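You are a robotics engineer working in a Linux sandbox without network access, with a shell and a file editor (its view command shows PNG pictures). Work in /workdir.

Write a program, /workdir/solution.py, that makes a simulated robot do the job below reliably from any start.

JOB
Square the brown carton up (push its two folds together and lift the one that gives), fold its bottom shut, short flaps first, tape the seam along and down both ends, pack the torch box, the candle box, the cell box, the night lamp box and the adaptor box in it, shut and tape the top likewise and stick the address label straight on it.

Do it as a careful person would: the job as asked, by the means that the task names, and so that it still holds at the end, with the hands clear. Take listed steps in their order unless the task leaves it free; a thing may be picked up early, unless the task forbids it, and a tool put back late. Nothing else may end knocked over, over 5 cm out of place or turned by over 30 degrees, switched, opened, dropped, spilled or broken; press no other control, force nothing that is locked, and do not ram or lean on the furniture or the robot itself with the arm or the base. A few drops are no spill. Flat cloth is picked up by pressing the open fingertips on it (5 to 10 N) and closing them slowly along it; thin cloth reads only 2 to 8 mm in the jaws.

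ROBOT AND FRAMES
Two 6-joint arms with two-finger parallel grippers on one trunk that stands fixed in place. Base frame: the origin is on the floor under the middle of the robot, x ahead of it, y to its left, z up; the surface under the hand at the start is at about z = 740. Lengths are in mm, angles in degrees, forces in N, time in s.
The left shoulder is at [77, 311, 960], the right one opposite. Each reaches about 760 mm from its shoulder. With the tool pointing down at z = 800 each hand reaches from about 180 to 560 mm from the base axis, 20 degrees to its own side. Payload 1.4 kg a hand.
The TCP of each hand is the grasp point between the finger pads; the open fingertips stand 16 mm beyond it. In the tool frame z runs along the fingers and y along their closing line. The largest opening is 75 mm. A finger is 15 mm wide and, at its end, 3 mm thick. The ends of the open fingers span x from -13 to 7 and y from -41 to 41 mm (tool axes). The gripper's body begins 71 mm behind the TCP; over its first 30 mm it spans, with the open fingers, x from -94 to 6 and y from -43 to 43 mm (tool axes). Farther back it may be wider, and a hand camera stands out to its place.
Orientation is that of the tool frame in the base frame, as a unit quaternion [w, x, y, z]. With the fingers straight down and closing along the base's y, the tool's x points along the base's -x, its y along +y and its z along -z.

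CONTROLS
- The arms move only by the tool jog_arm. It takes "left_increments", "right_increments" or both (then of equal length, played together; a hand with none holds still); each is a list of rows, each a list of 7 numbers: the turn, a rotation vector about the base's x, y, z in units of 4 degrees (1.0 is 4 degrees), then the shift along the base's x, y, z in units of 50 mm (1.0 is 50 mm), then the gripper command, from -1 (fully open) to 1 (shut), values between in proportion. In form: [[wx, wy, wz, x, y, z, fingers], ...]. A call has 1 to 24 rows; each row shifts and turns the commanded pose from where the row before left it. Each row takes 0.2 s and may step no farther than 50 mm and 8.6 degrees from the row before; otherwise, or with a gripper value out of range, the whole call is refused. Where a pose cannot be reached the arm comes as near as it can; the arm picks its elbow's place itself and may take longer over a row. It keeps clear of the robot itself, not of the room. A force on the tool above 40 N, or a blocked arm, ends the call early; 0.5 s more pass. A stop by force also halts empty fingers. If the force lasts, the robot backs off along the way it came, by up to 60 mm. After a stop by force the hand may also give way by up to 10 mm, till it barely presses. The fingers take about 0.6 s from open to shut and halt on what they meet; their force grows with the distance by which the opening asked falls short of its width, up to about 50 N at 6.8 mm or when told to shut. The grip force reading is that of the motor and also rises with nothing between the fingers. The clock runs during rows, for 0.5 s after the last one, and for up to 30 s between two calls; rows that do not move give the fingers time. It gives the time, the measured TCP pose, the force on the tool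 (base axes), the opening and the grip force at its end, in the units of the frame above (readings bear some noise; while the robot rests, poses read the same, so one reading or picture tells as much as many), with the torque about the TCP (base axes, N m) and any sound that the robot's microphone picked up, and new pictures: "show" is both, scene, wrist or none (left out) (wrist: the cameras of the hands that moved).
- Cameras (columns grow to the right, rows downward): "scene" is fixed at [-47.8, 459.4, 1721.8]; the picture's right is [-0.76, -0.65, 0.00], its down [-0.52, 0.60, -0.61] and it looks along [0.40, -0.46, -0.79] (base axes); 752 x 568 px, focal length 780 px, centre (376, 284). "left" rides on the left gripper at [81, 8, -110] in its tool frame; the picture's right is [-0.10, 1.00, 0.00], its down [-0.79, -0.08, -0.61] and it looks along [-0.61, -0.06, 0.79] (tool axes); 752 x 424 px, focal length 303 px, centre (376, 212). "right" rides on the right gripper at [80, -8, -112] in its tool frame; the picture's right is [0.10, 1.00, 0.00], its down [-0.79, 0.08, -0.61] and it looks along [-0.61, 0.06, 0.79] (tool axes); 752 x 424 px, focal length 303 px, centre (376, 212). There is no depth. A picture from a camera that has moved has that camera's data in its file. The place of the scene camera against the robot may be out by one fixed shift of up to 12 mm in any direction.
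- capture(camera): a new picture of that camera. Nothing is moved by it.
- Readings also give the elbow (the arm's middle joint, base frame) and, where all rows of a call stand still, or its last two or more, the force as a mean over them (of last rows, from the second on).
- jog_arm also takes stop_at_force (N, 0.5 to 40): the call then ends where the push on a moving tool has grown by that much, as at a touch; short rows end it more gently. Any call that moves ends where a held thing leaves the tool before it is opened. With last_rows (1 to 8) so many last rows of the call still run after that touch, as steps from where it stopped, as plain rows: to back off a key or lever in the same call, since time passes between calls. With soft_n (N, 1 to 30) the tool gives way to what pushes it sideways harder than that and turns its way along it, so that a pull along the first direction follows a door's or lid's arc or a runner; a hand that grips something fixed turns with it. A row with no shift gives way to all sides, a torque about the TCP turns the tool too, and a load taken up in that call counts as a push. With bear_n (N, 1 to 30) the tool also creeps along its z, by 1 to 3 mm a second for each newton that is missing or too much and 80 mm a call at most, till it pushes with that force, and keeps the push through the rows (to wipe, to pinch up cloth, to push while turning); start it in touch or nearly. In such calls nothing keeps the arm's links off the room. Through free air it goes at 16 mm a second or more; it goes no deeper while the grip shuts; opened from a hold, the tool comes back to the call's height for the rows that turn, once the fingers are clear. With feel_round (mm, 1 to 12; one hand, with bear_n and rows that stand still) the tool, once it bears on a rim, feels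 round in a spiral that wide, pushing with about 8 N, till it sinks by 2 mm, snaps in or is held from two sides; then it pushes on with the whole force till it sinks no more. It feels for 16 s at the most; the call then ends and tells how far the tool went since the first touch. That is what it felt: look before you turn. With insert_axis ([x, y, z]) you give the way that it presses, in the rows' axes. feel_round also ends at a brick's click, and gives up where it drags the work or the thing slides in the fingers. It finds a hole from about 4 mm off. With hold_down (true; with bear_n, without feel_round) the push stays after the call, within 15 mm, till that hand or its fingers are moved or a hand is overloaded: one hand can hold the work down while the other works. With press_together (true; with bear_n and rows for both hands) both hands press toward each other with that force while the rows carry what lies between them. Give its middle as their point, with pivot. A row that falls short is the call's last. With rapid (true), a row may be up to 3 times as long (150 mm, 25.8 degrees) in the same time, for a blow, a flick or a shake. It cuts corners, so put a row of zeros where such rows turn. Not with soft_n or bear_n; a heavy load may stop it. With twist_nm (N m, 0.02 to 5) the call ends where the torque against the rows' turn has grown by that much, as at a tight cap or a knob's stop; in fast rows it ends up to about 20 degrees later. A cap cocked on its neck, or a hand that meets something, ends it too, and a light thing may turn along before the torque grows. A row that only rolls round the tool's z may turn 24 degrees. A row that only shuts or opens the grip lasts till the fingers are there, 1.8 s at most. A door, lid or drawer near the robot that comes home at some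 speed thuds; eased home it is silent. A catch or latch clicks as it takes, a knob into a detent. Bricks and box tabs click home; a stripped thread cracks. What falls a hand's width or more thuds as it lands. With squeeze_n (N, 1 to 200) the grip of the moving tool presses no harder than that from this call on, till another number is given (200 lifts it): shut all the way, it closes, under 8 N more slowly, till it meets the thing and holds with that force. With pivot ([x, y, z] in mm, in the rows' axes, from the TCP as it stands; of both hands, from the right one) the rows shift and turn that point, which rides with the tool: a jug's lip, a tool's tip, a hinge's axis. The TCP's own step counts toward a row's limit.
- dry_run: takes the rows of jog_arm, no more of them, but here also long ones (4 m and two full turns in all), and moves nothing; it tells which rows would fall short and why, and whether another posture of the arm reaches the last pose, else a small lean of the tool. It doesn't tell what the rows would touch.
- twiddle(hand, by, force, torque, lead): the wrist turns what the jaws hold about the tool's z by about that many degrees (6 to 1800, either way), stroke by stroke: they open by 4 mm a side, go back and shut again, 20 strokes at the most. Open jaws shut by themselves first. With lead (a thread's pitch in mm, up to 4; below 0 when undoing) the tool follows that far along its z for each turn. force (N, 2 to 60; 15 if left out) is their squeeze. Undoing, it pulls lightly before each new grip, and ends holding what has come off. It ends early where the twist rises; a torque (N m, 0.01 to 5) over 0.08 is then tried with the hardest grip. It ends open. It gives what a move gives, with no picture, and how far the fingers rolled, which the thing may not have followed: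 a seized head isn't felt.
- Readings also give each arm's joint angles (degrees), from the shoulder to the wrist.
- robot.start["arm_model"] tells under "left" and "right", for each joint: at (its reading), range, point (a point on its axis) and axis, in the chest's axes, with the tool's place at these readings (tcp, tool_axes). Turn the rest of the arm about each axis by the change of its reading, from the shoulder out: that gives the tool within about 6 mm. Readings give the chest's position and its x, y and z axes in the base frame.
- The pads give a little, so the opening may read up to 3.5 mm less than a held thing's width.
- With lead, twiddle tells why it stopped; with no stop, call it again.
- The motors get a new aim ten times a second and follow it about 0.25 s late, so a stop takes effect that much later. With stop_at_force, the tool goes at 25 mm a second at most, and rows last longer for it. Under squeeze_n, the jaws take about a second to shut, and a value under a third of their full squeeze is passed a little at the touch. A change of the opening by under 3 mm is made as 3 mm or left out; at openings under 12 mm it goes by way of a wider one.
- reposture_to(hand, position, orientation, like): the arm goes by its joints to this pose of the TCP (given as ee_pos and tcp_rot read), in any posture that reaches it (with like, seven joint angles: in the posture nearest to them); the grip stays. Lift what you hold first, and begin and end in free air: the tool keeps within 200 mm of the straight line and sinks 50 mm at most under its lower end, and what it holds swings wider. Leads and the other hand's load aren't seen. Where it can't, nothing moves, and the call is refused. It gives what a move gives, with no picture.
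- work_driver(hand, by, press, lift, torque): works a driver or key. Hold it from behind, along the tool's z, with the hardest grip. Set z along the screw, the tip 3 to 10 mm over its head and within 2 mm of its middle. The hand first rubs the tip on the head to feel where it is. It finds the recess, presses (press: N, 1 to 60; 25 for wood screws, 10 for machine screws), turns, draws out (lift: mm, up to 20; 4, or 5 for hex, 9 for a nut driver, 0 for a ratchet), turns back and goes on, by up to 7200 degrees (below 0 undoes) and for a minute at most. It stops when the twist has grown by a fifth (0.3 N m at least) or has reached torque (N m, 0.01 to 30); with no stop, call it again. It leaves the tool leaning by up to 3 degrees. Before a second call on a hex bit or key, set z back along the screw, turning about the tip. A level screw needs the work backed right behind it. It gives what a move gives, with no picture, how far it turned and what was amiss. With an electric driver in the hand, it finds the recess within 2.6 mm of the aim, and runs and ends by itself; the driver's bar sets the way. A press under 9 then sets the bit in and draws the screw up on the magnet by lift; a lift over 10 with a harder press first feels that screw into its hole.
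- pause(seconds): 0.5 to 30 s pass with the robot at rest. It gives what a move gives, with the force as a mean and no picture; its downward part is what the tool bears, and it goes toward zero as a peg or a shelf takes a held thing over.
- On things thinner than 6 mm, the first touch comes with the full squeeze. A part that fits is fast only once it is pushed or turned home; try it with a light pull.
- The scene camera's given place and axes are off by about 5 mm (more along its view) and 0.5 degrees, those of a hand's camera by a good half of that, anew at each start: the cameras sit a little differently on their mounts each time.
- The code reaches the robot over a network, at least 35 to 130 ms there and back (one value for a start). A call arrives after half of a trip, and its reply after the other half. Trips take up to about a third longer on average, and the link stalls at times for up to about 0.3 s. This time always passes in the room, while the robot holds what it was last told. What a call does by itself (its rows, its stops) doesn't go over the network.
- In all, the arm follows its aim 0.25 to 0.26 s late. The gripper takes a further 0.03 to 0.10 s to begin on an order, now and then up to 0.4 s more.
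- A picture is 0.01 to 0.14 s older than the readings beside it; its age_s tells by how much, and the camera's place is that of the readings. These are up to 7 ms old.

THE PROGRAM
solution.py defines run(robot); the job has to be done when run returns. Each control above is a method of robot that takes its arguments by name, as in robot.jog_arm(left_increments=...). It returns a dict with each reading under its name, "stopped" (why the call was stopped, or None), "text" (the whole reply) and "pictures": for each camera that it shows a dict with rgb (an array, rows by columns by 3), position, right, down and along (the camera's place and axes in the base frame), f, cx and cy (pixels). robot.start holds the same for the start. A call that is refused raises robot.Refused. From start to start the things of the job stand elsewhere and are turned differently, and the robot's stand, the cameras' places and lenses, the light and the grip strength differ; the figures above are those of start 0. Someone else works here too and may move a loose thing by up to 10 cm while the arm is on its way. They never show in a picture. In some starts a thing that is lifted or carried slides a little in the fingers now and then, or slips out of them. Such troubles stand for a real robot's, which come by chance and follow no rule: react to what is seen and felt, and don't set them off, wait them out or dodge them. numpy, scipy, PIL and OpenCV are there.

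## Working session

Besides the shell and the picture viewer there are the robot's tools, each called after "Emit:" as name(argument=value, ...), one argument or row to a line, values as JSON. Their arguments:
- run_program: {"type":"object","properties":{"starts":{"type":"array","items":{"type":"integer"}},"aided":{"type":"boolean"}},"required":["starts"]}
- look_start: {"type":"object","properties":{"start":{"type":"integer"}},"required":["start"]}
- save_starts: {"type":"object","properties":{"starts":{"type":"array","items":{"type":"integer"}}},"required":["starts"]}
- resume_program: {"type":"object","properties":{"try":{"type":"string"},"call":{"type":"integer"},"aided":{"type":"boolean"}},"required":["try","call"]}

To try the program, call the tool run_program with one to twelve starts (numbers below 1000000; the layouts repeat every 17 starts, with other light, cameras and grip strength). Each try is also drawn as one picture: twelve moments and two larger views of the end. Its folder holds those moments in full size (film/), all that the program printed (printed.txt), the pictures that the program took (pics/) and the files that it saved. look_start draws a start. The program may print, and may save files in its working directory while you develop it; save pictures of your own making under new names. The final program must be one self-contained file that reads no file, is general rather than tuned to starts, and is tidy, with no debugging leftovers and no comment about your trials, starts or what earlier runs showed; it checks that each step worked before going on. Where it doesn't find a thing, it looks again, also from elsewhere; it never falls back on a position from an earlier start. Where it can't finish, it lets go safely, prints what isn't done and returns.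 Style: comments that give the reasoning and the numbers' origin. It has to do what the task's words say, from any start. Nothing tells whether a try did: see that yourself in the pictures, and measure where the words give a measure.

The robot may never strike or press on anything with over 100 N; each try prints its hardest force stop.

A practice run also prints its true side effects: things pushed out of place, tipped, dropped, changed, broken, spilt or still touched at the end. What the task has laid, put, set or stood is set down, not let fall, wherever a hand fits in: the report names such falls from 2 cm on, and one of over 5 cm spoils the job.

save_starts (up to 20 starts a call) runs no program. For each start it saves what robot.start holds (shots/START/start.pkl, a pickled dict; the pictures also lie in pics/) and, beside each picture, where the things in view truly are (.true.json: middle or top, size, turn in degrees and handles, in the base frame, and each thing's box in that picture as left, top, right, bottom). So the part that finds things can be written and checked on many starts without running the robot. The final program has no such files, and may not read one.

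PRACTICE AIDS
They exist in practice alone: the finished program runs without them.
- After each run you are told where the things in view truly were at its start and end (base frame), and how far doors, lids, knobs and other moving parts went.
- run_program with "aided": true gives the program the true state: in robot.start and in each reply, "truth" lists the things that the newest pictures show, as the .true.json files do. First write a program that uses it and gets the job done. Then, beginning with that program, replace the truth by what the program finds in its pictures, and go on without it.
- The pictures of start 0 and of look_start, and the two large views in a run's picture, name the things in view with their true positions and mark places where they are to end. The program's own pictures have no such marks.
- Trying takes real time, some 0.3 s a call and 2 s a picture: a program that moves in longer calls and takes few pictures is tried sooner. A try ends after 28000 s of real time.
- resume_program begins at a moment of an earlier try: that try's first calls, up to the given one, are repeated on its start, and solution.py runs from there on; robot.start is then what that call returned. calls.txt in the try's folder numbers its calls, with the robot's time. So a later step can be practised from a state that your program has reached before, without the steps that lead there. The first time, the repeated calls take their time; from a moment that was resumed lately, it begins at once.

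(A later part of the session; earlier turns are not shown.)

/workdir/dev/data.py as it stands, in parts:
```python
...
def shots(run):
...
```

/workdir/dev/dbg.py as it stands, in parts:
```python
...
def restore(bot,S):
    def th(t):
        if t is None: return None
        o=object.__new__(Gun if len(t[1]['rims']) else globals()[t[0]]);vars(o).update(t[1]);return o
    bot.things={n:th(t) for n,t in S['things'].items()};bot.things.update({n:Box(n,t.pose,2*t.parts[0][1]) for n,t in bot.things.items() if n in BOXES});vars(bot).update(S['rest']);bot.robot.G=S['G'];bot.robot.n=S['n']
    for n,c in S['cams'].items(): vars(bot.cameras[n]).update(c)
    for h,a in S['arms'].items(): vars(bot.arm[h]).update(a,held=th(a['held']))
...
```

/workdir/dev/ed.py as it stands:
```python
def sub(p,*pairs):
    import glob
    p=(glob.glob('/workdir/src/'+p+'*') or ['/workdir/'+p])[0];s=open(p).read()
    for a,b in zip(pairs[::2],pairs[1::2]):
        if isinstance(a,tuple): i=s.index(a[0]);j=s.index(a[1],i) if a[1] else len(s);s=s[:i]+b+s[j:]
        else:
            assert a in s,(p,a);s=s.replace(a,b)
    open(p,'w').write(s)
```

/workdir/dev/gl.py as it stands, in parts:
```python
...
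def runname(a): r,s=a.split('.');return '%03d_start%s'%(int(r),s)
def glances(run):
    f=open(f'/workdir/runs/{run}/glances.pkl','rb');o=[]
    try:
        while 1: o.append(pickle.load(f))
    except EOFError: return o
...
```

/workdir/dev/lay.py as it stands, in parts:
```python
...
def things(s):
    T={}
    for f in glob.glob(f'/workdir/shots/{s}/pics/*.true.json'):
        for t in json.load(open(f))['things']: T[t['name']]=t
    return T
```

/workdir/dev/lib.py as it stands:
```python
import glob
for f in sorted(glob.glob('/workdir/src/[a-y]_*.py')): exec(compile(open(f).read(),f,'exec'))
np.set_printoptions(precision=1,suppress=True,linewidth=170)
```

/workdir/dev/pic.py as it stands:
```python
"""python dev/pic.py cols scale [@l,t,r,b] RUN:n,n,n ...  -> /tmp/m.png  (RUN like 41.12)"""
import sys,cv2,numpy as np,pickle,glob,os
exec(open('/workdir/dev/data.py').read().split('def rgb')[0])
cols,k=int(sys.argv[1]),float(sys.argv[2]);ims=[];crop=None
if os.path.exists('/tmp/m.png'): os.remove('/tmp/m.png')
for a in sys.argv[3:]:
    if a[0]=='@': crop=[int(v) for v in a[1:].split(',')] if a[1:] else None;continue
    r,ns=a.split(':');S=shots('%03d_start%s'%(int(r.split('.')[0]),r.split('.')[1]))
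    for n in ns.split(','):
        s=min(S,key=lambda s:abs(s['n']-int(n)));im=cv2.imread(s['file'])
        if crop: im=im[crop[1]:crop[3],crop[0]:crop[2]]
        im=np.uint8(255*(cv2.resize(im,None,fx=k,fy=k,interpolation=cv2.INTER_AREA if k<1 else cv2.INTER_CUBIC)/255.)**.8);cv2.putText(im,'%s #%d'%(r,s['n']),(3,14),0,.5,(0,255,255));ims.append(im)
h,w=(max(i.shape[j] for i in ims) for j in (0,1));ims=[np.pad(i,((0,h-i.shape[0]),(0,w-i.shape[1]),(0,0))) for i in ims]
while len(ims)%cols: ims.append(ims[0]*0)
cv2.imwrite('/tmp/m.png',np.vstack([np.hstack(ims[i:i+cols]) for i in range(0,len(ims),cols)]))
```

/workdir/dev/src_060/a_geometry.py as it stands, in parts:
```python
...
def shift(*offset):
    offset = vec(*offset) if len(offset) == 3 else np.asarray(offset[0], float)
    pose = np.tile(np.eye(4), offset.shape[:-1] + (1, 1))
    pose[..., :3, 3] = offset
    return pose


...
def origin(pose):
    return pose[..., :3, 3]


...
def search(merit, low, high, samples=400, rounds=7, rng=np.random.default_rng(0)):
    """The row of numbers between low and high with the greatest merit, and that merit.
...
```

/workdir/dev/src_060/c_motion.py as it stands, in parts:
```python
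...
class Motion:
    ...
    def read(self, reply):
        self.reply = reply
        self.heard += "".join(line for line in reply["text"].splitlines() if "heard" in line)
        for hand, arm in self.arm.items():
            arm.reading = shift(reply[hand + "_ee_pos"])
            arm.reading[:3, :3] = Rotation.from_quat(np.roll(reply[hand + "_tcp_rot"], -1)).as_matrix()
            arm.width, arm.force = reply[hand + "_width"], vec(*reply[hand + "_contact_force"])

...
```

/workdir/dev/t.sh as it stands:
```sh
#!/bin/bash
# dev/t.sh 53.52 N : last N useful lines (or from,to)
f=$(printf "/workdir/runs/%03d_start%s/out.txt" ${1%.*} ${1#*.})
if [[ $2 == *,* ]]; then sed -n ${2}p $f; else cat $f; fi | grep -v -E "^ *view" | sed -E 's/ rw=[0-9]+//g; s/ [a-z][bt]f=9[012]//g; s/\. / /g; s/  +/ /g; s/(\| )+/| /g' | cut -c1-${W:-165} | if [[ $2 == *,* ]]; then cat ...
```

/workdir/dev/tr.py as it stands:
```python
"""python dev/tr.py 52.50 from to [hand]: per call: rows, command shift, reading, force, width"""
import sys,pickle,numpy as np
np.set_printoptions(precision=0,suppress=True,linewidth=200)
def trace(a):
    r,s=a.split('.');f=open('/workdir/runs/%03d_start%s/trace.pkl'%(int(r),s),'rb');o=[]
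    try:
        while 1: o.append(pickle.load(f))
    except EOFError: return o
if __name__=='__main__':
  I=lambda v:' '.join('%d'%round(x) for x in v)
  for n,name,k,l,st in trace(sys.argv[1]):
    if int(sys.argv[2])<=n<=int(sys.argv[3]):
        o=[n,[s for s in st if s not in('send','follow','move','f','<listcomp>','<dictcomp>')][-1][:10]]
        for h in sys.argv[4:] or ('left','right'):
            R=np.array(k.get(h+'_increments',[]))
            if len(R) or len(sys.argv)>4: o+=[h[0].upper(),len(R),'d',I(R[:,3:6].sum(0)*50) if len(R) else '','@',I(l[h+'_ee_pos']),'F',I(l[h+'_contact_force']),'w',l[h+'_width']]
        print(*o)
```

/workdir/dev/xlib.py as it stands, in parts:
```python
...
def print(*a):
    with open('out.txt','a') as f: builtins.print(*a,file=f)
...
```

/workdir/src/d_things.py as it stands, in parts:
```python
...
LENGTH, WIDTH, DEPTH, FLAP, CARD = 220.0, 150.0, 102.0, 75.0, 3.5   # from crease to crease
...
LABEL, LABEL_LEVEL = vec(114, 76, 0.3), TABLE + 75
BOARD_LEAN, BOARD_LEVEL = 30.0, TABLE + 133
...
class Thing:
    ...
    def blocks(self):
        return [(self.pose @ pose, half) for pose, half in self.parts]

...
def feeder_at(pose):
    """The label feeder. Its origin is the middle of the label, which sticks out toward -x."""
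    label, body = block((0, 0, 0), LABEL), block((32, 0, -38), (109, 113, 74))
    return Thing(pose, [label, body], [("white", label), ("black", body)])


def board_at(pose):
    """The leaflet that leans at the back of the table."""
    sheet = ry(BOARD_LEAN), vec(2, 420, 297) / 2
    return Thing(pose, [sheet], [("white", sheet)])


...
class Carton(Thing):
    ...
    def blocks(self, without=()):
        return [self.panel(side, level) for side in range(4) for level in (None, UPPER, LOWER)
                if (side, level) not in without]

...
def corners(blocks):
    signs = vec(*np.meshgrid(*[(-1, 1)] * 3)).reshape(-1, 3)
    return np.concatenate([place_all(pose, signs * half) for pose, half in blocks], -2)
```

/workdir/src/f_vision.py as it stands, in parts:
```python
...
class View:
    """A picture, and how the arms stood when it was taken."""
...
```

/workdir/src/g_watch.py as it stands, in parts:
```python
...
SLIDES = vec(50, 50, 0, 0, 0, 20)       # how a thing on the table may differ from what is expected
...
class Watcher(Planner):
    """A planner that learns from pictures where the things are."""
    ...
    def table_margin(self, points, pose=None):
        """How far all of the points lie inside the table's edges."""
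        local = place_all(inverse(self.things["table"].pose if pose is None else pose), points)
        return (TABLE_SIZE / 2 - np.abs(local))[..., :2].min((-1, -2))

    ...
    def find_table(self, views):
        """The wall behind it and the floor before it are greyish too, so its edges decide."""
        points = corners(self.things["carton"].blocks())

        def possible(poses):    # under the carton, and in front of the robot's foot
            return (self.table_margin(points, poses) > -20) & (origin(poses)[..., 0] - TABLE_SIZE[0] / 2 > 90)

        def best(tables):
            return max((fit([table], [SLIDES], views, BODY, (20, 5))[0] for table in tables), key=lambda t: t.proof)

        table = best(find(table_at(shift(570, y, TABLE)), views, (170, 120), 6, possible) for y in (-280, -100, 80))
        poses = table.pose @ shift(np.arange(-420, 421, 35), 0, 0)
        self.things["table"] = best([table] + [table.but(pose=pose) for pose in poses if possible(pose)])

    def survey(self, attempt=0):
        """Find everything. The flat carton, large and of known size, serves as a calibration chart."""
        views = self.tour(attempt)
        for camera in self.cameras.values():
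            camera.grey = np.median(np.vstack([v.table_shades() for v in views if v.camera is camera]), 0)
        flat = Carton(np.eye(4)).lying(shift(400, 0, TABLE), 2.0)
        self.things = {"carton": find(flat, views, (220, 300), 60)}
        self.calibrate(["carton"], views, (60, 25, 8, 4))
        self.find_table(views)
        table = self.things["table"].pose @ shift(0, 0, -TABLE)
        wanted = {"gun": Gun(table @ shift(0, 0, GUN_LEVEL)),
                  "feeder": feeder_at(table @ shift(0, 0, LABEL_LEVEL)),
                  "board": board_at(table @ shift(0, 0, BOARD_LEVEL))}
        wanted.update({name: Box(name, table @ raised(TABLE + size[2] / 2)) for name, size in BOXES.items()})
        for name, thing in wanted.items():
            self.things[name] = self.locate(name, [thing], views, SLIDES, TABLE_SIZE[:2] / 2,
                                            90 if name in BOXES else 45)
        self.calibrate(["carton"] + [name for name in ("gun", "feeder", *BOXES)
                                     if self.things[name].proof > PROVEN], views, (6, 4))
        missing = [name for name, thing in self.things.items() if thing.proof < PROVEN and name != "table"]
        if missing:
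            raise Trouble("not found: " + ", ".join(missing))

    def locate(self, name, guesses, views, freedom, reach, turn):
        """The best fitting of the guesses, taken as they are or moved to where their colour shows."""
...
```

```bash
cd /workdir; head -30 runs/062_start78/out.txt | cut -c1-170; sed -n 129,150p src/d_things.py; for s in 68 69 76 77 78 80 81 82 83 84; do echo -n "$s: "; grep -m1 " table " runs/062_start$s/out.txt | cut -c1-120; done; python dev/pic.py 3 0.6 62.78:2,4,6,24,26,42 
```

```text
gauge [-3.2 -8.7  0. ] 0.5 [-0.3  0.2 -0.5  1.8 -1.1  2.4] [-0.3  0.7 -0.1 -1.5 -1.2  1.8]
   see #43 carton 0.98 [ 387. -146.  746.] -84.5 c 2.0 [0. 0. 0. 0.] err [-0. -0. -0.] | [377, -77, 742] yaw -84.0 tilt 0 lw=2 rw=2
   see #43 table 0.52 [ 483. -139.  740.] 0.2
   see #43 gun 0.96 [ 455. -471.  769.] -1.7 err [ 4.  1. -0.] 0.8 tilt 0
   see #43 feeder 0.89 [ 678. -288.  815.] 12.4 err [-0.  3.  0.] 0.9 tilt 0
   see #43 board 0.93 [829.  33. 873.] -0.7
   see #43 torch box 0.95 [503. 260. 759.] -22.4 err [-3.  1.  0.] 0.0 tilt 0
   see #43 candle box 0.99 [378. 139. 755.] -16.3 err [-2. -0.  0.] 0.1 tilt 0
   see #43 cell box 0.95 [608.  95. 752.] 64.0 err [-1.  2.  0.] 0.4 tilt 0
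   see #43 night lamp box 0.93 [673. 221. 760.] 16.0 err [-3.  3.  0.] 0.4 tilt 0
   see #43 adaptor box 0.95 [ 600. -134.  760.] -11.9 err [1. 2. 0.] 0.6 tilt 0
== 0 squaring the carton call 43 t=61 cpu=12
  view left 1.00 [-209.   251.6  321. ] [47.  4. 99. 61. 93. 30.]
  view right 1.00 [-180.7 -231.2  349.1] [  4. -12. 115.  63. 104. -32.]
   see #48 carton 0.95 [ 387. -147.  746.] -84.4 c 1.9 [0. 0. 0. 0.] err [-0. -1. -0.] | [377, -77, 742] yaw -84.0 tilt 0 lw=2 rw=2
  plan square up [ 17.1  -3.1  11.4  10.  -33.2  58.2 -51.2 -19. ] risk 0.26
  plan stand the carton [429.5 -52.5 -39.9] risk 0.53
     why | | | | | | | |
  plan reach the adaptor box [  0.5  39.9  -1.    4.  345.7 261.3  42.6] risk 0.13
  by right 0
   see #52 adaptor box 0.92 [ 601. -133.  760.] -12.0 err [2. 3. 0.] 0.5 tilt 0
  width 49.7
  plan slide the carton [-15.8 -23.5  14.8  -1.9  -6.9  -0.8] risk 0.02
  early [-0.9 -0.2  0. ]
  view left 0.96 [-176.9  271.6  297.7] [47. 21. 84. 57. 66.  1.]
  view right 1.00 [-225.9 -231.8  378.2] [ -6. -19. 113.  55. 107. -43.]
   see #75 carton 0.95 [ 425. -193.  747.] -105.0 c 3.0 [0. 0. 0. 0.] err [ 1. -2. -0.] | [441, -124, 742] yaw -105.0 tilt 0 lw=2 rw=2
  plan stand the carton [430.8 -52.6 -39.4] risk 0.38
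  plan square up [ 17.1  -3.   21.4   9.8 -34.9] risk 0.01
   see #80 carton 0.95 [ 423. -191.  747.] -105.1 c 2.3 [-0. -1. -1. -0.] err [-0.  0.  0.] | [441, -124, 742] yaw -105.0 tilt 0 lw=2 rw=2
def table_at(pose):
    """The table's top. Its parts are the spaces to keep out of: the strip at its back where spares
    are kept, the wall behind it, and what stands on the benches to its left and right."""
    border = [b for s in (-1, 1) for b in (block((335 * s, 0, 0), (30, 930, 1)), block((0, 450 * s, 0), (700, 30, 1)))]
    return Thing(pose, [block((260, 0, 30), (180, 930, 60)), block((400, 0, 300), (100, 2000, 600)),
                        block((0, 700, 35), (700, 400, 70)), block((0, 840, 100), (700, 400, 200)),
                        block((230, 700, 130), (240, 440, 260)), block((50, -740, 125), (600, 400, 250))],
                 [("grey", block((0, 0, 0), TABLE_SIZE))], [("grey", strip) for strip in border])


class Carton(Thing):
    """A tube of four walls with a flap at both ends of each.

    The origin is the tube's middle, z its axis and x the way of the seams. `corner` is the angle
    between the walls; `flaps[level, side]` is 0 in line with the wall and 90 when shut."""

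    def __init__(self, pose, corner=90.0):
        super().__init__(pose, [])
        self.corner, self.flaps = corner, np.zeros((2, 4))

    def wall(self, side):
        """The frame on the middle of a wall's inner face, with x pointing outward."""
68:    see #43 table 0.65 [ 536. -147.  740.] -0.2
69:    see #43 table 0.62 [488. -41. 740.] -0.1
76:    see #43 table 0.68 [581. -43. 740.] -0.0
77:    see #43 table 0.71 [ 529. -197.  740.] -0.5
78:    see #43 table 0.52 [ 483. -139.  740.] 0.2
80:    see #43 table 0.70 [579. -37. 740.] 0.2
81:    see #43 table 0.74 [ 625. -143.  740.] 0.2
82:    see #43 table 0.68 [ 638. -191.  740.] 0.3
83:    see #43 table 0.69 [ 586. -191.  740.] 0.3
84:    see #43 table 0.74 [ 694. -201.  740.] -0.4
```

View /tmp/m.png

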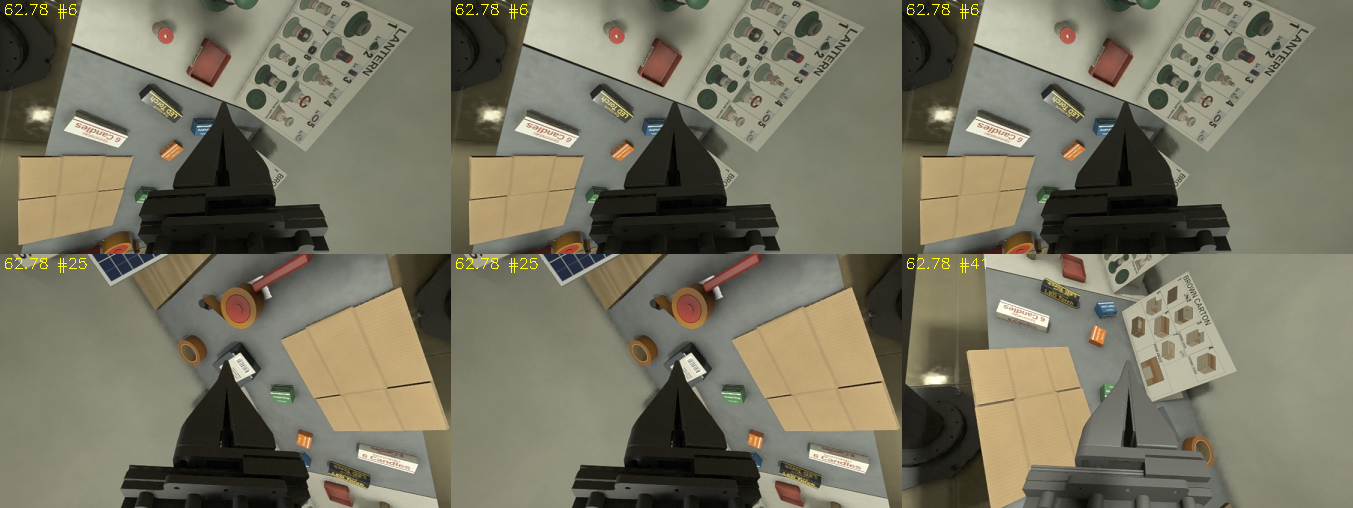

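```bash
cd /workdir; cat > /tmp/tb.py <<'E'
import glob,re,collections
R=collections.defaultdict(list)
for f in sorted(glob.glob('/workdir/runs/0[56]*_start*/out.txt')):
    s=int(re.search(r'start(\d+)',f)[1]); t=open(f).read()
    def g(n):
        m=re.search(r'see #\d+ %s (\S+) \[ *(\S+)\. +(\S+)\. +\S+\.\] (\S+)'%n,t)
        return [float(x) for x in m.groups()] if m else None
    tb,b=g('table'),g('board')
    if tb and b: R[s%17].append((s,tb,b))
for k in sorted(R):
    seen={}
    for s,tb,b in R[k]: seen[s]=(tb,b)
    print(k,' | '.join('%d: %.2f %d %d  b%d %d'%(s,tb[0],tb[1],tb[2],b[1]-tb[1],b[2]-tb[2]) for s,(tb,b) in seen.items()))
E
python /tmp/tb.py; cat dev/rp.py | head -40; grep -n "TABLE_SIZE" src/*.py | head
```

```text
0 68: 0.65 536 -147  b169 197
1 35: 0.60 483 -54  b206 200 | 52: 0.59 470 -43  b219 204 | 69: 0.62 488 -41  b202 203
2 36: 0.73 581 -98  b211 210
3 54: 0.72 586 -94  b199 145
4 55: 0.66 527 -100  b208 198 | 72: 0.65 528 -106  b211 194
5 22: 0.74 586 -41  b194 159 | 73: 0.72 588 -44  b194 158
6 57: 0.59 537 -140  b171 176
7 41: 0.75 641 -245  b208 169 | 58: 0.76 635 -246  b207 169
8 76: 0.68 581 -43  b196 181
9 77: 0.71 529 -197  b195 164
10 78: 0.52 483 -139  b346 172
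11 79: 0.75 641 -91  b195 160
12 80: 0.70 579 -37  b194 159
13 81: 0.74 625 -143  b185 188
14 31: 0.68 636 -192  b185 177 | 82: 0.68 638 -191  b184 177
15 83: 0.69 586 -191  b200 229
16 50: 0.72 695 -194  b195 161 | 67: 0.73 698 -199  b194 160 | 84: 0.74 694 -201  b195 162
"""helpers: bot_at('52.41',step) -> bot with that step's state; goto(bot,run,n) sets readings of call n"""
import sys;_A=sys.argv;sys.argv=['x'];__name__='x';exec(open('/workdir/dev/gl.py').read());exec(open('/workdir/dev/tr.py').read());sys.argv=_A
np.set_printoptions(precision=1,suppress=True,linewidth=200)
def bot_at(run,n):
    """state at the last glance before call n, readings of call n"""
    g=[g for g in glances(runname(run)) if g[0]<=n][-1];l=[t for t in trace(run) if t[0]<=n][-1][3]
    b=Watcher(FR(l));restore(b,g[3]);b.read(dict(l,text=''));return b
src/d_things.py:5:TABLE, TABLE_SIZE = 740.0, vec(700, 930, 1)
src/d_things.py:136:                 [("grey", block((0, 0, 0), TABLE_SIZE))], [("grey", strip) for strip in border])
src/g_watch.py:46:        return (TABLE_SIZE / 2 - np.abs(local))[..., :2].min((-1, -2))
src/g_watch.py:73:            return (self.table_margin(points, poses) > -20) & (origin(poses)[..., 0] - TABLE_SIZE[0] / 2 > 90)
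src/g_watch.py:97:            self.things[name] = self.locate(name, [thing], views, SLIDES, TABLE_SIZE[:2] / 2,
```

```bash
cd /workdir; cat dev/gl.py | cut -c1-260; cat dev/data.py | cut -c1-220; ls dev; nproc
```

```text
"""replay glances: python dev/gl.py 47.5:307,310 ... (draws /tmp/m.png) | 47.5 [name-part] (all, no drawing; prints only bad ones)"""
import sys
exec(open('/workdir/dev/lib.py').read());exec(open('/workdir/dev/dbg.py').read().split('\n#--')[0]);exec(open('/workdir/dev/data.py').read())
LINES=[];log=lambda *a:LINES.append(' '.join(str(round(float(x),1) if isinstance(x,(float,np.floating)) else x) for x in a))
def runname(a): r,s=a.split('.');return '%03d_start%s'%(int(r),s)
def glances(run):
    f=open(f'/workdir/runs/{run}/glances.pkl','rb');o=[]
    try:
        while 1: o.append(pickle.load(f))
    except EOFError: return o
def replay_bot(run,g,S):
    n,name,cams,st=g[:4];ss=[S[n+1+i] for i in range(len(cams))]
    r=FR(ss[0]['last']);b=Watcher(r);restore(b,st);r.T=truths([s for k,s in S.items() if k<=n+len(cams)]);r.n=n+len(cams);V=[]
    def view(c):
        s=[s for s in ss if s['camera']==c][0];V.append(View(b.cameras[c],dict(s['pic'],rgb=rgb(s)),b.arm));return V[-1]
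    b.view=view;return b,V,ss
def unpack(v):
    if isinstance(v,tuple) and v and v[0]=='thing':
        o=object.__new__(globals()[v[1]]);vars(o).update(v[2]);return o
    return [unpack(x) for x in v] if isinstance(v,list) else v
if __name__=='__main__':
  ims=[];parts=[a for a in sys.argv[1:] if not a[0].isdigit()]
  for a in [a for a in sys.argv[1:] if a[0].isdigit()]:
    run=runname(a.split(':')[0]);S={s['n']:s for s in shots(run)};want=[int(k) for k in a.split(':')[1].split(',')] if ':' in a else None;P=[]
    for g in glances(run):
        n,name,cams=g[:3]
        if want and n+len(cams) not in want or parts and not any(p in name for p in parts): continue
        b,V,ss=replay_bot(run,g,S);args=unpack(g[4]) if len(g)>4 else [carton_freedom(6,15)]*(name=='carton')
        got=[];_j=judge;judge=lambda b,n,t:(got.append(t),_j(b,n,t));ok=b.glance(name,cams,*args);judge=_j;P.append(got[-1].proof)
        if want or not ok or P[-1]<.78: print(a.split(':')[0],ok,' '.join(LINES[-1].split())[:170])
        if want:
            fit([got[-1]],[args[0] if args else SLIDES],V,b.blocks(name,'table'),(4,));k=1 if name in('carton',) else 2 if name=='gun' else 2.2
            draw(V,ss,'/tmp/g.png',len(V),k,(400,330));im=cv2.imread('/tmp/g.png');ims+=[i for i in np.split(im,im.shape[1]//400,1) if i.any()]
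    if not want: print(a,len(P),np.round(np.percentile(P,(0,10,50)),2).tolist() if P else '')
  if ims: sheet(ims,4)
import pickle,glob,os
def shots(run):
    d=f'/workdir/runs/{run}';o=[];f=open(d+'/shots.pkl','rb')
    try:
        while 1: o.append(pickle.load(f))
    except EOFError: pass
    P=sorted(glob.glob(d+'/pics/*.png'),key=lambda p:int(os.path.basename(p).split('_')[0]))[-len(o):]
    for s,p in zip(o,P):
        assert s['camera'] in os.path.basename(p),(s['n'],p);s['file']=p
    return o
def rgb(s): return cv2.imread(s['file'])[...,::-1]
def truths(S):
    T={}
    for s in S: T.update(s['truth'])
    return T
R40=[f'040_start{i}' for i in (0,1,2,3,4,6,7,8,9,10,11,13)]
import time
log=lambda *a:None
explain=lambda *a:None
class FR:
    def __init__(s,last): s.start=last
def mkview(s,cams):
    return View(cams[s['camera']],dict(s['pic'],rgb=rgb(s)),Motion(FR(s['last'])).arm)
def flat_at(x,y,yaw):
    c=Carton(np.eye(4),2.);P=shift(x,y,TABLE+CARD)@rz(yaw)@np.array([[0,0,-1,0],[-1,0,0,0],[0,1,0,0],[0,0,0,1.]])
    c.pose=P@shift(-origin(c.wall(RIGHT)));return c
def draw(V,S,out,cols=2,scale=1,crop=None):
    ims=[]
    for v,s in zip(V,S):
        im=cv2.resize(cv2.imread(s['file']),None,fx=scale,fy=scale,interpolation=cv2.INTER_CUBIC);pts=[]
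        for l,o in fit_once.lines:
            if l.view is v:
                for p,ok in zip(l.pixels+l.normals*o[:,None],l.match(o,1.2)[1]>.4): cv2.circle(im,np.int32(np.round((p+.5)*scale-.5)).tolist(),1,(0,255,0) if ok else (255,0,255),-1);pts.append(p*scale)
        if crop:
            if not pts: continue
            im=cv2.getRectSubPix(im,crop,tuple(np.mean(pts,0).round()))
        else: im=im[:int(424*scale)] if im.shape[0]<=424*scale+1 else im[int(72*scale):int(72*scale)+int(424*scale)]
        ims.append(im)
    while len(ims)%cols: ims.append(ims[0]*0)
    cv2.imwrite(out,np.vstack([np.hstack(ims[i:i+cols]) for i in range(0,len(ims),cols)]))
ON=vec(50,50,0,0,0,20);ONC=np.r_[ON,[0]*9]
def survey_views(r):
    S=shots(r);T=truths(S);S=[S[0]]+[S[1+12*k+i] for k in (0,1) for i in (0,1,2,3,4,7,8,9,10)]
    cams={n:Camera(n) for n in CAMERA_ERRORS};V=[mkview(s,cams) for s in S]
    for c in cams.values(): c.grey=np.median(np.vstack([v.table_shades() for v in V if v.camera is c]),0)
    return S,T,cams,V
def surveyed(r):
    S,T,cams,V=survey_views(r);TH,E=pickle.load(open(f'/tmp/{r}.pkl','rb'))
    for n,k in cams.items(): k.errors=E[n]
    for v in V: v.aim()
    return S,T,cams,V,TH
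def wire(im,v,blocks,scale=1,col=(0,255,0),off=(0,0)):
    for b in blocks:
        P=np.int32(np.round(((v.project(corners([b]))+.5)*scale-.5-off)*16))
        for i in range(8):
            for k in (1,2,4):
                if not i&k: cv2.line(im,P[i].tolist(),P[i|k].tolist(),col,1,cv2.LINE_AA,4)
def closeups(V,S,pt,size,px,blocks=(),n=99):
    o=[]
    for v,s in zip(V,S):
        p=v.project(np.array([pt]))[0];z=place(inverse(v.pose),pt)[2]
        if z>50 and 40<p[0]<712 and 30<p[1]<v.free.shape[0]-30 and v.free[int(p[1]),int(p[0])]:
            k=px/(size*v.focal/z);off=(p+.5)*k-px/2;im=cv2.warpAffine(cv2.imread(s['file']),np.array([[k,0,(k-1)/2-off[0]],[0,k,(k-1)/2-off[1]]]),(px,px),flags=cv2.INTER_CUBIC)
            im=np.uint8(255*(im/255.)**.7);wire(im,v,blocks,k,off=off);o.append((z,im))
    return [im for z,im in sorted(o,key=lambda a:a[0])[:n]]
def sheet(ims,cols,out='/tmp/m.png'):
    ims=list(ims)
    while len(ims)%cols: ims.append(ims[0]*0)
    cv2.imwrite(out,np.vstack([np.hstack(ims[i:i+cols]) for i in range(0,len(ims),cols)]))
Motion_anchor=Motion.anchor
class FR:
    class Refused(Exception): pass
    def __init__(s,last): s.start=dict(last,text='')
    def reposture_to(s,**k): return s.start
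build.py
cal1.py
cal2.py
cal3.py
cal3b.py
cj.py
data.py
dbg.py
design.py
e1.py
e10.py
e11.py
e12.py
e13.py
e14.py
e15.py
e16.py
e17.py
e18.py
e19.py
e2.py
e20.py
e21.py
e22.py
e23.py
e24.py
e25.py
e26.py
e27.py
e28.py
e29.py
e3.py
e30.py
e31.py
e32.py
e33.py
e4.py
e5.py
e6.py
e7.py
e8.py
e9.py
ed.py
fake.py
fs.py
fs2.py
g55.py
geo.py
gl.py
kin.py
last.sh
lay
lay.py
lib.py
mk.sh
mk2.sh
mkstate.py
mont.py
o.sh
off5.py
p1.py
p2.py
pic.py
rp.py
s.py
sim.py
src_049
src_055
src_060
t.sh
t0.py
t1.py
tapesearch.py
top.py
tr.py
ts2.py
v1.py
v2.py
v3.py
v4.py
v5.py
v6.py
v7.py
v8.py
x50.py
x55.py
xlib.py
2
```

```bash
cd /workdir; cat > dev/tab.py <<'E'
"""python dev/tab.py 62.78 ... : replay find_table on the survey's pictures"""
import sys;A=sys.argv[1:];exec(open('/workdir/dev/rp.py').read())
for a in A:
    run=runname(a);S=[s for s in shots(run) if s['n']<=44][-19:];g=glances(run)[0]
    b=Watcher(FR(S[0]['last']));restore(b,g[3]);V=[]
    for s in S:
        b.read(dict(s['last'],text=''));V.append(View(b.cameras[s['camera']],dict(s['pic'],rgb=rgb(s)),b.arm))
    old=b.things['table'];t=time.time();b.find_table(V);new=b.things['table']
    print(a,int(a.split('.')[1])%17,'old %.2f'%old.proof,origin(old.pose)[:2].round(),'new %.2f'%new.proof,origin(new.pose)[:2].round(),'margin %.0f'%b.table_margin(corners(b.things['carton'].blocks())),'board %.0f'%(origin(b.things['board'].pose-new.pose)[0]),'%.0fs'%(time.time()-t),flush=True)
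E
export OMP_NUM_THREADS=1 OPENBLAS_NUM_THREADS=1
python - <<'E'
exec(open('/workdir/dev/ed.py').read())
sub('g_','''        def possible(poses):    # under the carton, and in front of the robot's foot
            return (self.table_margin(points, poses) > -20)''','''        def possible(poses):    # under all but a flap of the carton, and in front of the robot's foot
            return (self.table_margin(points, poses) > -FLAP)''')
E
grep -n "^FLAP\|FLAP *=\|, FLAP" src/d_things.py | head -3; (python dev/tab.py 62.78 62.68 62.69 62.76 62.77 62.80 62.81 > /tmp/a.txt 2>&1 &  python dev/tab.py 62.82 62.83 62.84 61.72 61.73 61.79 > /tmp/b.txt 2>&1; wait); cat /tmp/a.txt /tmp/b.txt; ls -d runs/06[01]* runs/05[5-9]*
```

```text
6:LENGTH, WIDTH, DEPTH, FLAP, CARD = 220.0, 150.0, 102.0, 75.0, 3.5   # from crease to crease
168:        return self.flap(side, level) @ shift(CARD / 2, 0, FLAP / 2), vec(CARD, span, FLAP) / 2
62.78 10 old 0.52 [ 483. -139.] new 0.58 [ 639. -137.] margin -45 board 191 2s
62.68 0 old 0.65 [ 536. -147.] new 0.65 [ 538. -147.] margin 12 board 167 2s
62.69 1 old 0.62 [488. -41.] new 0.62 [486. -37.] margin 21 board 203 1s
62.76 8 old 0.68 [581. -43.] new 0.69 [583. -42.] margin -39 board 194 2s
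62.77 9 old 0.71 [ 529. -197.] new 0.71 [ 532. -195.] margin 48 board 193 2s
62.80 12 old 0.70 [579. -37.] new 0.71 [581. -34.] margin 48 board 192 2s
62.81 13 old 0.74 [ 625. -143.] new 0.75 [ 626. -147.] margin 51 board 183 2s
62.82 14 old 0.68 [ 638. -191.] new 0.70 [ 638. -191.] margin -32 board 184 2s
62.83 15 old 0.69 [ 586. -191.] new 0.70 [ 586. -188.] margin -18 board 200 2s
62.84 16 old 0.74 [ 694. -201.] new 0.74 [ 694. -196.] margin 49 board 194 2s
Traceback (most recent call last):
  File "/workdir/dev/tab.py", line 4, in <module>
    run=runname(a);S=[s for s in shots(run) if s['n']<=44][-19:];g=glances(run)[0]
                                 ~~~~~^^^^^
  File "<string>", line 3, in shots
FileNotFoundError: [Errno 2] No such file or directory: '/workdir/runs/061_start72/shots.pkl'
runs/055_start31
runs/056_start31
runs/057_start31
runs/058_start31
runs/059_start31
runs/060_start68
runs/060_start69
runs/060_start72
runs/060_start73
runs/060_start76
runs/060_start77
runs/060_start78
runs/060_start79
runs/061_start79
```

```bash
cd /workdir; ls -d runs/05[0-4]* | tr '\n' ' '; for d in runs/05[0-4]*; do [ -f $d/glances.pkl ] && echo -n "$d "; done; echo; sed -n 1,30p src/d_things.py; cat dev/lib.py; cat dev/sim.py | cut -c1-200
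```

```text
runs/050_start22 runs/051_start22 runs/052_start35 runs/052_start36 runs/052_start41 runs/052_start50 runs/053_start52 runs/053_start54 runs/053_start55 runs/053_start57 runs/053_start58 runs/053_start67 runs/054_start67 runs/050_start22 runs/051_start22 runs/052_start35 runs/052_start36 runs/052_start41 runs/052_start50 runs/053_start52 runs/053_start54 runs/053_start55 runs/053_start57 runs/053_start58 runs/053_start67 runs/054_start67 
# ---------------------------------------------------------------------------------------------
# The things of the job, each made of blocks. Their sizes are those of the real things.
# ---------------------------------------------------------------------------------------------

TABLE, TABLE_SIZE = 740.0, vec(700, 930, 1)
LENGTH, WIDTH, DEPTH, FLAP, CARD = 220.0, 150.0, 102.0, 75.0, 3.5   # from crease to crease
FAR, LEFT, NEAR, RIGHT = range(4)       # the carton's sides, counted round its z from its +x
UPPER, LOWER = range(2)
BOXES = {"torch box": (125, 38, 38), "candle box": (130, 46, 30), "cell box": (68, 48, 24),
         "night lamp box": (75, 50, 40), "adaptor box": (66, 50, 40)}
BOX_COLOURS = dict(zip(BOXES, ("black", "white", "orange", "blue", "green")))
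LABEL, LABEL_LEVEL = vec(114, 76, 0.3), TABLE + 75
BOARD_LEAN, BOARD_LEVEL = 30.0, TABLE + 133

# The tape gun lies on its side. Its origin is the middle of the handle; x runs toward the roller.
GUN_LEVEL = TABLE + 29
HANDLE = vec(128, 19.5, 31)
ROLL, ROLL_RADIUS, HUB_RADIUS = vec(129.3, 26.3, 0), 54.0, 37.0
ROLLER, ROLLER_RADIUS = vec(234.2, -33.2, 0), 12.0
GUN_WEIGHT, GUN_BALANCE = 4.0, vec(135, 15, 0)
ON_NOSE = rx(-90) @ rz(45)      # standing on roll and roller, with the handle in the air


def block(middle, size):
    return shift(middle), vec(*size) / 2


# The robot's own deck, mast and arm mounts, which it refuses to touch.
BODY = [block((0, 0, 832), (330, 900, 66)), block((0, 0, 1300), (80, 80, 900)),
        block((60, 300, 930), (100, 100, 120)), block((60, -300, 930), (100, 100, 120))]
import glob
for f in sorted(glob.glob('/workdir/src/[a-y]_*.py')): exec(compile(open(f).read(),f,'exec'))
np.set_printoptions(precision=1,suppress=True,linewidth=170)
"""offline planning check: python dev/sim.py LAYOUT... [--to N] ; perfect robot, vision = expectation. log in /tmp/sim_N.txt"""
import sys,time,pickle,json,glob,traceback,builtins
exec(open('/workdir/dev/lib.py').read());exec(compile(open('/workdir/src/z_run.py').read(),'z_run','exec'));exec(open('/workdir/dev/data.py').read());exec('def explain'+open('/workdir/dev/dbg.py').rea
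from multiprocessing import Pool
def log(*a): builtins.print(*[round(float(x),1) if isinstance(x,(float,np.floating)) else x for x in a],file=OUT,flush=True)
peek=judge=lambda *a,**k:None
class R:
    class Refused(Exception): pass
    def __init__(s,st): s.start=st;s.s={k:v for k,v in st.items() if k.startswith(('left_','right_'))};s.s.update(text='heard: rip',stopped=None);s.t=0;s.n=0;s.T={};s.pics=0
    def jog_arm(s,**k):
        for h in HANDS:
            for r in k.get(h+'_increments',[]):
                assert norm(np.array(r[3:6]))<=1 and norm(np.array(r[:3]))*4<=8.6
                s.s[h+'_ee_pos']=np.array(s.s[h+'_ee_pos'])+np.array(r[3:6])*50;s.s[h+'_tcp_rot']=np.roll((Rotation.from_rotvec(np.array(r[:3])*4,degrees=True)*Rotation.from_quat(np.roll(s.s[h+'_tcp_r
        s.t+=.6+.2*n;s.n+=1;return dict(s.s)
    def reposture_to(s,**k): return dict(s.s)
    def pause(s,seconds): s.t+=seconds;return dict(s.s)
def pin_ledge(b,bed,row): b.move({"left":pin(bed,row,0,4)[0]});return 0
Arm.lead=lambda s,q,p:0*q
FRICTION*=0
class W(Watcher):
    def view(s,n): s.robot.pics+=1
    def glance(s,n,c,*a,**k): s.robot.pics+=len(c);return True
    def check_hold(s,h,c,n): s.robot.pics+=len(c)
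    def read(s,r):
        super().read(r)
        for a in s.arm.values(): a.block=getattr(a,'block',0)*(a.opening<=0);a.width=max(a.opening,a.block)
    def fingers(s,h,o,*a,**k):
        f=sys._getframe(1);s.arm[h].block=0 if o else {'pick_gun':lambda:19,'pick_box':lambda:f.f_locals['box'].size[1]}.get(f.f_code.co_name,lambda:1)()
        return super().fingers(h,o,*a,**k)
    def move(s,poses,*a,**k):
        for h,p in poses.items():
            q,m=s.arm[h].joints(np.reshape(p,(-1,4,4)))
            if m.min()<1: log('!! IK',sys._getframe(1).f_code.co_name,sys._getframe(1).f_lineno,h,q[m.argmin()],m.min())
        return super().move(poses,*a,**k)
def world(i):
    st=pickle.load(open(f'/workdir/shots/{i}/start.pkl','rb'));b=W(R(st))
    for h in HANDS: b.cameras[h].mount=View(b.cameras[h],st['pictures'][h],b.arm).mount
    P={n:t.pose for n,t in pickle.load(open(f'/tmp/040_start{i}.pkl','rb'))[0].items()} if not os.path.exists(f'/workdir/dev/lay/{i}.pkl') else pickle.load(open(f'/workdir/dev/lay/{i}.pkl','rb'))
    b.things={n:Carton(p,2.) if n=='carton' else Box(n,p) if n in BOXES else Gun(p) if n=='gun' else globals()[n+'_at'](p) for n,p in P.items()};return b
def opt(k,d): return int(sys.argv[sys.argv.index(k)+1]) if k in sys.argv else d
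def one(i):
    global OUT;OUT=open(f'/tmp/sim_{i}.txt','w');t0=time.time();k0=opt('--from',0);b=pickle.load(open(f'/tmp/sim_{i}_{k0}.pkl','rb')) if k0 else world(i);end='ok'
    try:
        for k,(n,f,_) in list(enumerate(STEPS))[k0:opt('--to',99)]:
            log('==',k,n,'t=%.0f cpu=%.0f'%(b.robot.t,time.time()-t0));f(b,0);pickle.dump(b,open(f'/tmp/sim_{i}_{k+1}.pkl','wb'))
    except Trouble as e: end=f'{k} {n}: {e}'
    except Exception: end=traceback.format_exc()[-700:]
    L=open(f'/tmp/sim_{i}.txt').read().split('\n');bad=[re.sub(r'\[.*\]','',l).strip()[5:]+' ('+L[j+1].strip()[4:90]+')' if 'plan' in l else l[:90] for j,l in enumerate(L) if '!!' in l or ' risk ' in 
    builtins.print(i,end,'sim %.0fs calls %d pics %d cpu %.0fs'%(b.robot.t,b.robot.n,b.robot.pics,time.time()-t0),*['\n     '+x for x in bad],flush=True)
import re
if __name__=='__main__': Pool(2).map(one,[int(a) for a in sys.argv[1].split(',')],1)
```

```bash
cd /workdir; export OMP_NUM_THREADS=1 OPENBLAS_NUM_THREADS=1
python - <<'E'
exec(open('/workdir/dev/ed.py').read())
sub('g_',('''        points = corners(self.things["carton"].blocks())

        def possible''','''        def best(tables)'''),'''        self.things["board"] = self.locate("board", [board_at(shift(780, 50, BOARD_LEVEL))], views, SLIDES, 300, 30)
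        points, board = corners(self.things["carton"].blocks()), origin(self.things["board"].pose)

        def possible(poses):    # under all but a flap of the carton, with the leaflet on its back half
            return (self.table_margin(points, poses) > -FLAP) & (np.abs(board[0] - origin(poses)[..., 0] - 190) < 85)

''','''                  "feeder": feeder_at(table @ shift(0, 0, LABEL_LEVEL)),
                  "board": board_at(table @ shift(0, 0, BOARD_LEVEL))}''','''                  "feeder": feeder_at(table @ shift(0, 0, LABEL_LEVEL))}''')
E
sed -i "s/old=b.things\['table'\];t=time.time();/old=b.things['table'];ob=b.things['board'];b.things={'carton':b.things['carton']};t=time.time();/; s/'%.0fs'%/'bp %.2f'%b.things['board'].proof,origin(b.things['board'].pose-ob.pose).round(),'%.0fs'%/" dev/tab.py
(python dev/tab.py 62.78 62.68 62.69 62.76 62.77 62.80 62.81 60.78 60.79 60.72 60.73 55.31 > /tmp/a.txt 2>&1 &  python dev/tab.py 62.82 62.83 62.84 52.35 52.36 52.41 52.50 53.52 53.54 53.55 53.57 53.58 53.67 > /tmp/b.txt 2>&1; wait); cat /tmp/a.txt /tmp/b.txt
```

```text
62.78 10 old 0.52 [ 483. -139.] new 0.58 [ 639. -137.] margin -45 board 194 bp 0.93 [ 4. -2.  0.] 2s
62.68 0 old 0.65 [ 536. -147.] new 0.65 [ 538. -147.] margin 12 board 170 bp 0.89 [ 3. -2.  0.] 2s
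62.69 1 old 0.62 [488. -41.] new 0.62 [486. -37.] margin 21 board 202 bp 0.92 [-2.  1.  0.] 2s
62.76 8 old 0.68 [581. -43.] new 0.69 [583. -42.] margin -39 board 196 bp 0.93 [2. 0. 0.] 2s
62.77 9 old 0.71 [ 529. -197.] new 0.71 [ 532. -195.] margin 48 board 196 bp 0.91 [ 4. -0.  0.] 2s
62.80 12 old 0.70 [579. -37.] new 0.71 [581. -34.] margin 48 board 195 bp 0.91 [3. 3. 0.] 2s
62.81 13 old 0.74 [ 625. -143.] new 0.75 [ 626. -147.] margin 51 board 188 bp 0.95 [ 4. -8.  0.] 2s
60.78 10 old 0.51 [ 483. -139.] new 0.58 [ 638. -135.] margin -45 board 194 bp 0.93 [ 3. -3.  0.] 2s
60.79 11 old 0.75 [641. -91.] new 0.75 [643. -91.] margin 48 board 198 bp 0.93 [ 4. -6.  0.] 2s
60.72 4 old 0.65 [ 528. -106.] new 0.66 [530. -94.] margin 13 board 210 bp 0.93 [ 0. 14.  0.] 2s
60.73 5 old 0.72 [588. -44.] new 0.72 [590. -39.] margin 48 board 195 bp 0.91 [3. 3. 0.] 2s
55.31 14 old 0.68 [ 636. -192.] new 0.70 [ 638. -188.] margin -33 board 186 bp 0.94 [ 3. -1.  0.] 2s
62.82 14 old 0.68 [ 638. -191.] new 0.70 [ 638. -191.] margin -32 board 187 bp 0.93 [ 3. -3.  0.] 2s
62.83 15 old 0.69 [ 586. -191.] new 0.70 [ 586. -188.] margin -18 board 201 bp 0.93 [ 2. -2.  0.] 2s
62.84 16 old 0.74 [ 694. -201.] new 0.74 [ 694. -196.] margin 49 board 196 bp 0.92 [2. 5. 0.] 2s
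Traceback (most recent call last):
  File "/workdir/dev/tab.py", line 7, in <module>
    b.read(dict(s['last'],text=''));V.append(View(b.cameras[s['camera']],dict(s['pic'],rgb=rgb(s)),b.arm))
                                                                                           ~~~^^^
  File "<string>", line 11, in rgb
KeyError: 'file'
```

```bash
cd /workdir; awk '/^==/{st=$2} /TROUBLE|>>|^END/{print NR" "st": "$0}' runs/062_start84/out.txt | cut -c1-200; n=$(grep -n "^== 11" runs/062_start84/out.txt | head -1 | cut -d: -f1); dev/t.sh 62.84 $((n-3)),$((n+85))
```

```text
175 5:   >> 319 stopped in row 16 (left hand): the arm was blocked; the commanded pose is now the measured one
176 5: !! TROUBLE stopped in row 16 (left hand): the arm was blocked; the commanded pose is now the measured one
228 7: !! TROUBLE the candle box was missed
263 8: !! TROUBLE the cell box has been moved
344 11: !! TROUBLE a flap jams
419 12:   >> 786 right hand out of reach, approached as far as the arm can: row 4 (row 4: the arm would meet the other arm; short by 3.0 mm and 0.0 degrees)
455 12:   >> 825 the left forearm leant on something, up to 7 N
457 12:   >> 826 right hand out of reach, approached as far as the arm can: row 3 (row 3: the arm would meet the other arm; short by 10.0 mm and 0.0 degrees)
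458 12:   >> 826 the left forearm leant on something, up to 8 N
459 12:   >> 827 the left forearm leant on something, up to 8 N
461 12: !! TROUBLE the tape has a gap
477 12:   >> 873 stopped in row 5 (left hand): the arm was blocked (hand on something outside); the commanded pose is now the measured one
478 12: !! TROUBLE stopped in row 5 (left hand): the arm was blocked (hand on something outside); the commanded pose is now the measured one
480 12:   >> 878 heard: thud
481 12:   >> 878 stopped in row 12 (right hand): the held thing left the tool; the commanded pose is now the measured one
482 12: !! TROUBLE in let_go stopped in row 12 (right hand): the held thing left the tool; the commanded pose is now the measured one
490 12:   >> 899 stopped in row 6 (right hand): the held thing left the tool; the commanded pose is now the measured one
491 12: !! TROUBLE stopped in row 6 (right hand): the held thing left the tool; the commanded pose is now the measured one
511 12:   >> 957 stopped in row 5 (left hand): the arm was blocked (hand on something outside); the commanded pose is now the measured one
512 12: !! TROUBLE stopped in row 5 (left hand): the arm was blocked (hand on something outside); the commanded pose is now the measured one
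515 12: END 12 taping the top: stopped in row 5 (left hand): the arm was blocked (hand on something outside); the commanded pose is now the measured one
 why wall:4 wall:4 | rim:8 | |
 #640 [409, 27, 792] yaw 152.0 tilt 90 lw=87
 slot ('ada', array([68., 30., 5.]), 3)
== 11 folding the top call 640 t=982 cpu=133
 see #645 carton 0.96 [451 96 794.] -28.2 c 92.5 [-1 -1 0 3.] err [-1 3 1.] | [409, 27, 792] yaw 152.0 tilt 90 lw=87
 plan fold the flaps [ 10.7 50 -15 -19.7 -24 -6.9 -9 24 50 4.3 19.3 0.1 13.5 13 ] risk 0.14
 plan fold the flaps [ 27.7 12.4 -7.9 10 -9.7 -96.1 17.3 7.9 13.5 40 27.8 11.1 2.2 -21 ] risk 2.59
 why palm:3 | risk0.05:0 | palm:3 | palm:3
 see #651 carton 0.94 [450 94 794.] -28.2 c 93.2 [-0 -2 0 3.] err [-2 1 1.] | [409, 27, 792] yaw 152.0 tilt 90 lw=87
 5 l [-3 1 1.] -0.6 r [-4 -1 -4.] -0.8
 12 l [-2 1 1.] -0.9 r [ 0 -2 -3.] -0.8
 20 l [1 1 1.] -0.8 r [ 3 -3 -4.] -0.2
 30 l [0 0 1.] -0.8 r [ 8 -3 -5.] 1.3
 42 l [-0 -0 1.] -0.9 r [ 2 -3 -4.] 1.8
 #659 [409, 27, 792] yaw 152.0 tilt 90 ltf=36 lw=87 rtf=42
 60 l [ 0 -1 1.] -0.8 r [-4 -4 -3.] 1.0
 #661 [409, 27, 792] yaw 152.0 tilt 90 ltf=63 lw=87 rtf=59
!! TROUBLE a flap jams
 #663 [409, 27, 792] yaw 152.0 tilt 90 ltf=24 lw=87 rtf=73
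 see #672 carton 0.93 [451 96 793.] -28.1 c 92.2 [27 -1 63 1.] err [-1 3 0.] | [409, 27, 792] yaw 152.0 tilt 90 ltf=24 lw=87 rtf=36
 plan fold the flaps [ 28 50 -24 -17.6 -0.2 -24.1 -13.8 28 50 0.8 27.1 24 20.1 7 ] risk 0.20
 plan fold the flaps [ 28 12.7 -0.8 5.7 -19.8 -74.4 22.1 3.9 13.4 40 28.4 7.5 3.4 -21 ] risk 2.12
 why palm:3 | risk0.05:0 | palm:4 | palm:4
 see #678 carton 0.83 [451 94 794.] -27.9 c 92.6 [27 -1 61 -1.] err [-1 0 2.] | [409, 27, 792] yaw 152.0 tilt 90 ltf=24 lw=87 rtf=36
 30 l [-4 -1 -1.] -0.7 r [-23 -7 4.] -1.8
 42 l [-3 -1 -1.] -1.4 r [-10 -7 6.] -1.8
 #686 [409, 27, 792] yaw 152.0 tilt 90 ltf=51 lw=87 rtf=67
 60 l [-3 -0 -1.] -1.8 r [-1 -6 6.] -1.8
 #688 [409, 27, 792] yaw 152.0 tilt 90 ltf=62 lw=87 rtf=67
 76 l [ 0 1 -2.] -1.8 r [ 1 -3 14.] -1.6
 86 l [ 1 4 -2.] -1.6 r [ 5 -2 10.] -0.6
 96 l [-1 5 -3.] -1.8 r [ 1 -3 8.] -0.3
 96 l [-1 4 -3.] -1.8 r [-2 -3 8.] -0.7
 #693 [410, 26, 792] yaw 152.0 tilt 90 ltf=100 lw=87 rtf=99
 115 l [-2 5 -3.] -1.8
 132 l [ 0 0 -0.] -1.7
 143 l [-1 -1 -0.] 0.0
 154.0 l [-16 -1 -1.] 0.0
 154.0 l [-16 -1 -1.] 0.0
 #701 [410, 26, 792] yaw 152.0 tilt 90 ltf=101 lw=87 rtf=168
 plan make way for the flap [-5.1 6 0.6] risk 0.19
 5 l [-2 3 -0.] -0.3
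 12 l [1 4 0.] -0.0
 20 l [ 5 4 -0.] 0.9
 30 l [ 3 4 -0.] 1.5
 42 l [-5 4 -1.] 0.6
 #717 [410, 26, 792] yaw 152.0 tilt 90 btf=47 ltf=101 lw=87 rtf=103
 60 l [-1 2 -2.] 0.3
 #719 [410, 26, 792] yaw 152.0 tilt 90 btf=64 ltf=101 lw=87 rtf=103
 76 l [2 0 4.] 0.7
 86 l [1 0 2.] 0.9
 86 l [0 1 2.] 1.0
 #723 [410, 26, 792] yaw 152.0 tilt 90 btf=87 ltf=101 lw=87 rtf=103
 5 r [ 0 -1 -1.] 0.1
 12 r [ 1 -2 -1.] 0.4
 20 r [ 2 -4 -3.] 0.8
 30 r [ 2 -6 -4.] 1.2
 42 r [-1 -8 -6.] 0.9
 #736 [410, 26, 792] yaw 152.0 tilt 90 ftf=47 ltf=93 lw=87 rtf=105
 60 r [-4 -9 -9.] 0.2
 #738 [410, 26, 792] yaw 152.0 tilt 90 ftf=69 ltf=93 lw=87 rtf=105
 76 r [ -2 -10 -1.] -0.3
 86 r [ 1 -3 1.] -0.1
 89.0 r [-0 -2 1.] -0.1
 89.0 r [-0 -3 1.] -0.2
 #743 [410, 26, 792] yaw 152.0 tilt 90 ltf=93 lw=87 rtf=105
 see #750 carton 0.93 [453 95 793.] -28.1 c 91.9 [87 56 81 52.] err [-1 3 1.] | [410, 26, 792] yaw 152.0 tilt 90 btf=54 ftf=52 ltf=89 lw=87 rtf=103
== 12 taping the top call 750 t=1146 cpu=156
 see #753 gun 0.92 [ 418 -378 769.] -93.0 err [-1 -7 0.] 0.1 tilt 0
 see #756 gun 0.90 [ 416 -374 769.] -92.9 err [-3 -3 0.] 0.2 tilt 0
 see #763 carton 0.95 [453 94 790.] -28.2 c 91.3 [86 55 89 49.] err [-2 3 -1.] | [410, 26, 792] yaw 152.0 tilt 90 btf=54 ftf=52 ltf=89 lw=87 rtf=103
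 held gun [ 1 0.2 -0.4] [ 0.3 -0.8 -0.8] 4.2
 see #768 gun 0.65 [ 595 15 1148.] -22.8 err [1 2 5.] 15.3 tilt 89
 see #768 gun 0.67 [ 596 16 1149.] -32.4 err [0 2 6.] 5.7 tilt 89
 (150.5, 0, 85) [153.3 0.8 1.8] 0.1 
 plan hold the carton [-70 0 0 -3.1 30.6 0 ] risk 0.01
 see #773 carton 0.97 [452 93 791.] -28.0 c 91.3 [87 54 90 50.] err [-2 1 0.] | [410, 26, 792] yaw 152.0 tilt 90 btf=54 ftf=52 ltf=89 lw=87 rtf=103
 hold [-86.9 2.1 -2.2]
 #778 [410, 26, 792] yaw 152.0 tilt 90 lw=87 rtf=103
 (137.5, -47, 85) [134.7 -0.2 -47 ] -0.1 
 (121.5, -47, 85) [118.2 -2.2 -55.3] -0.3 rip
```

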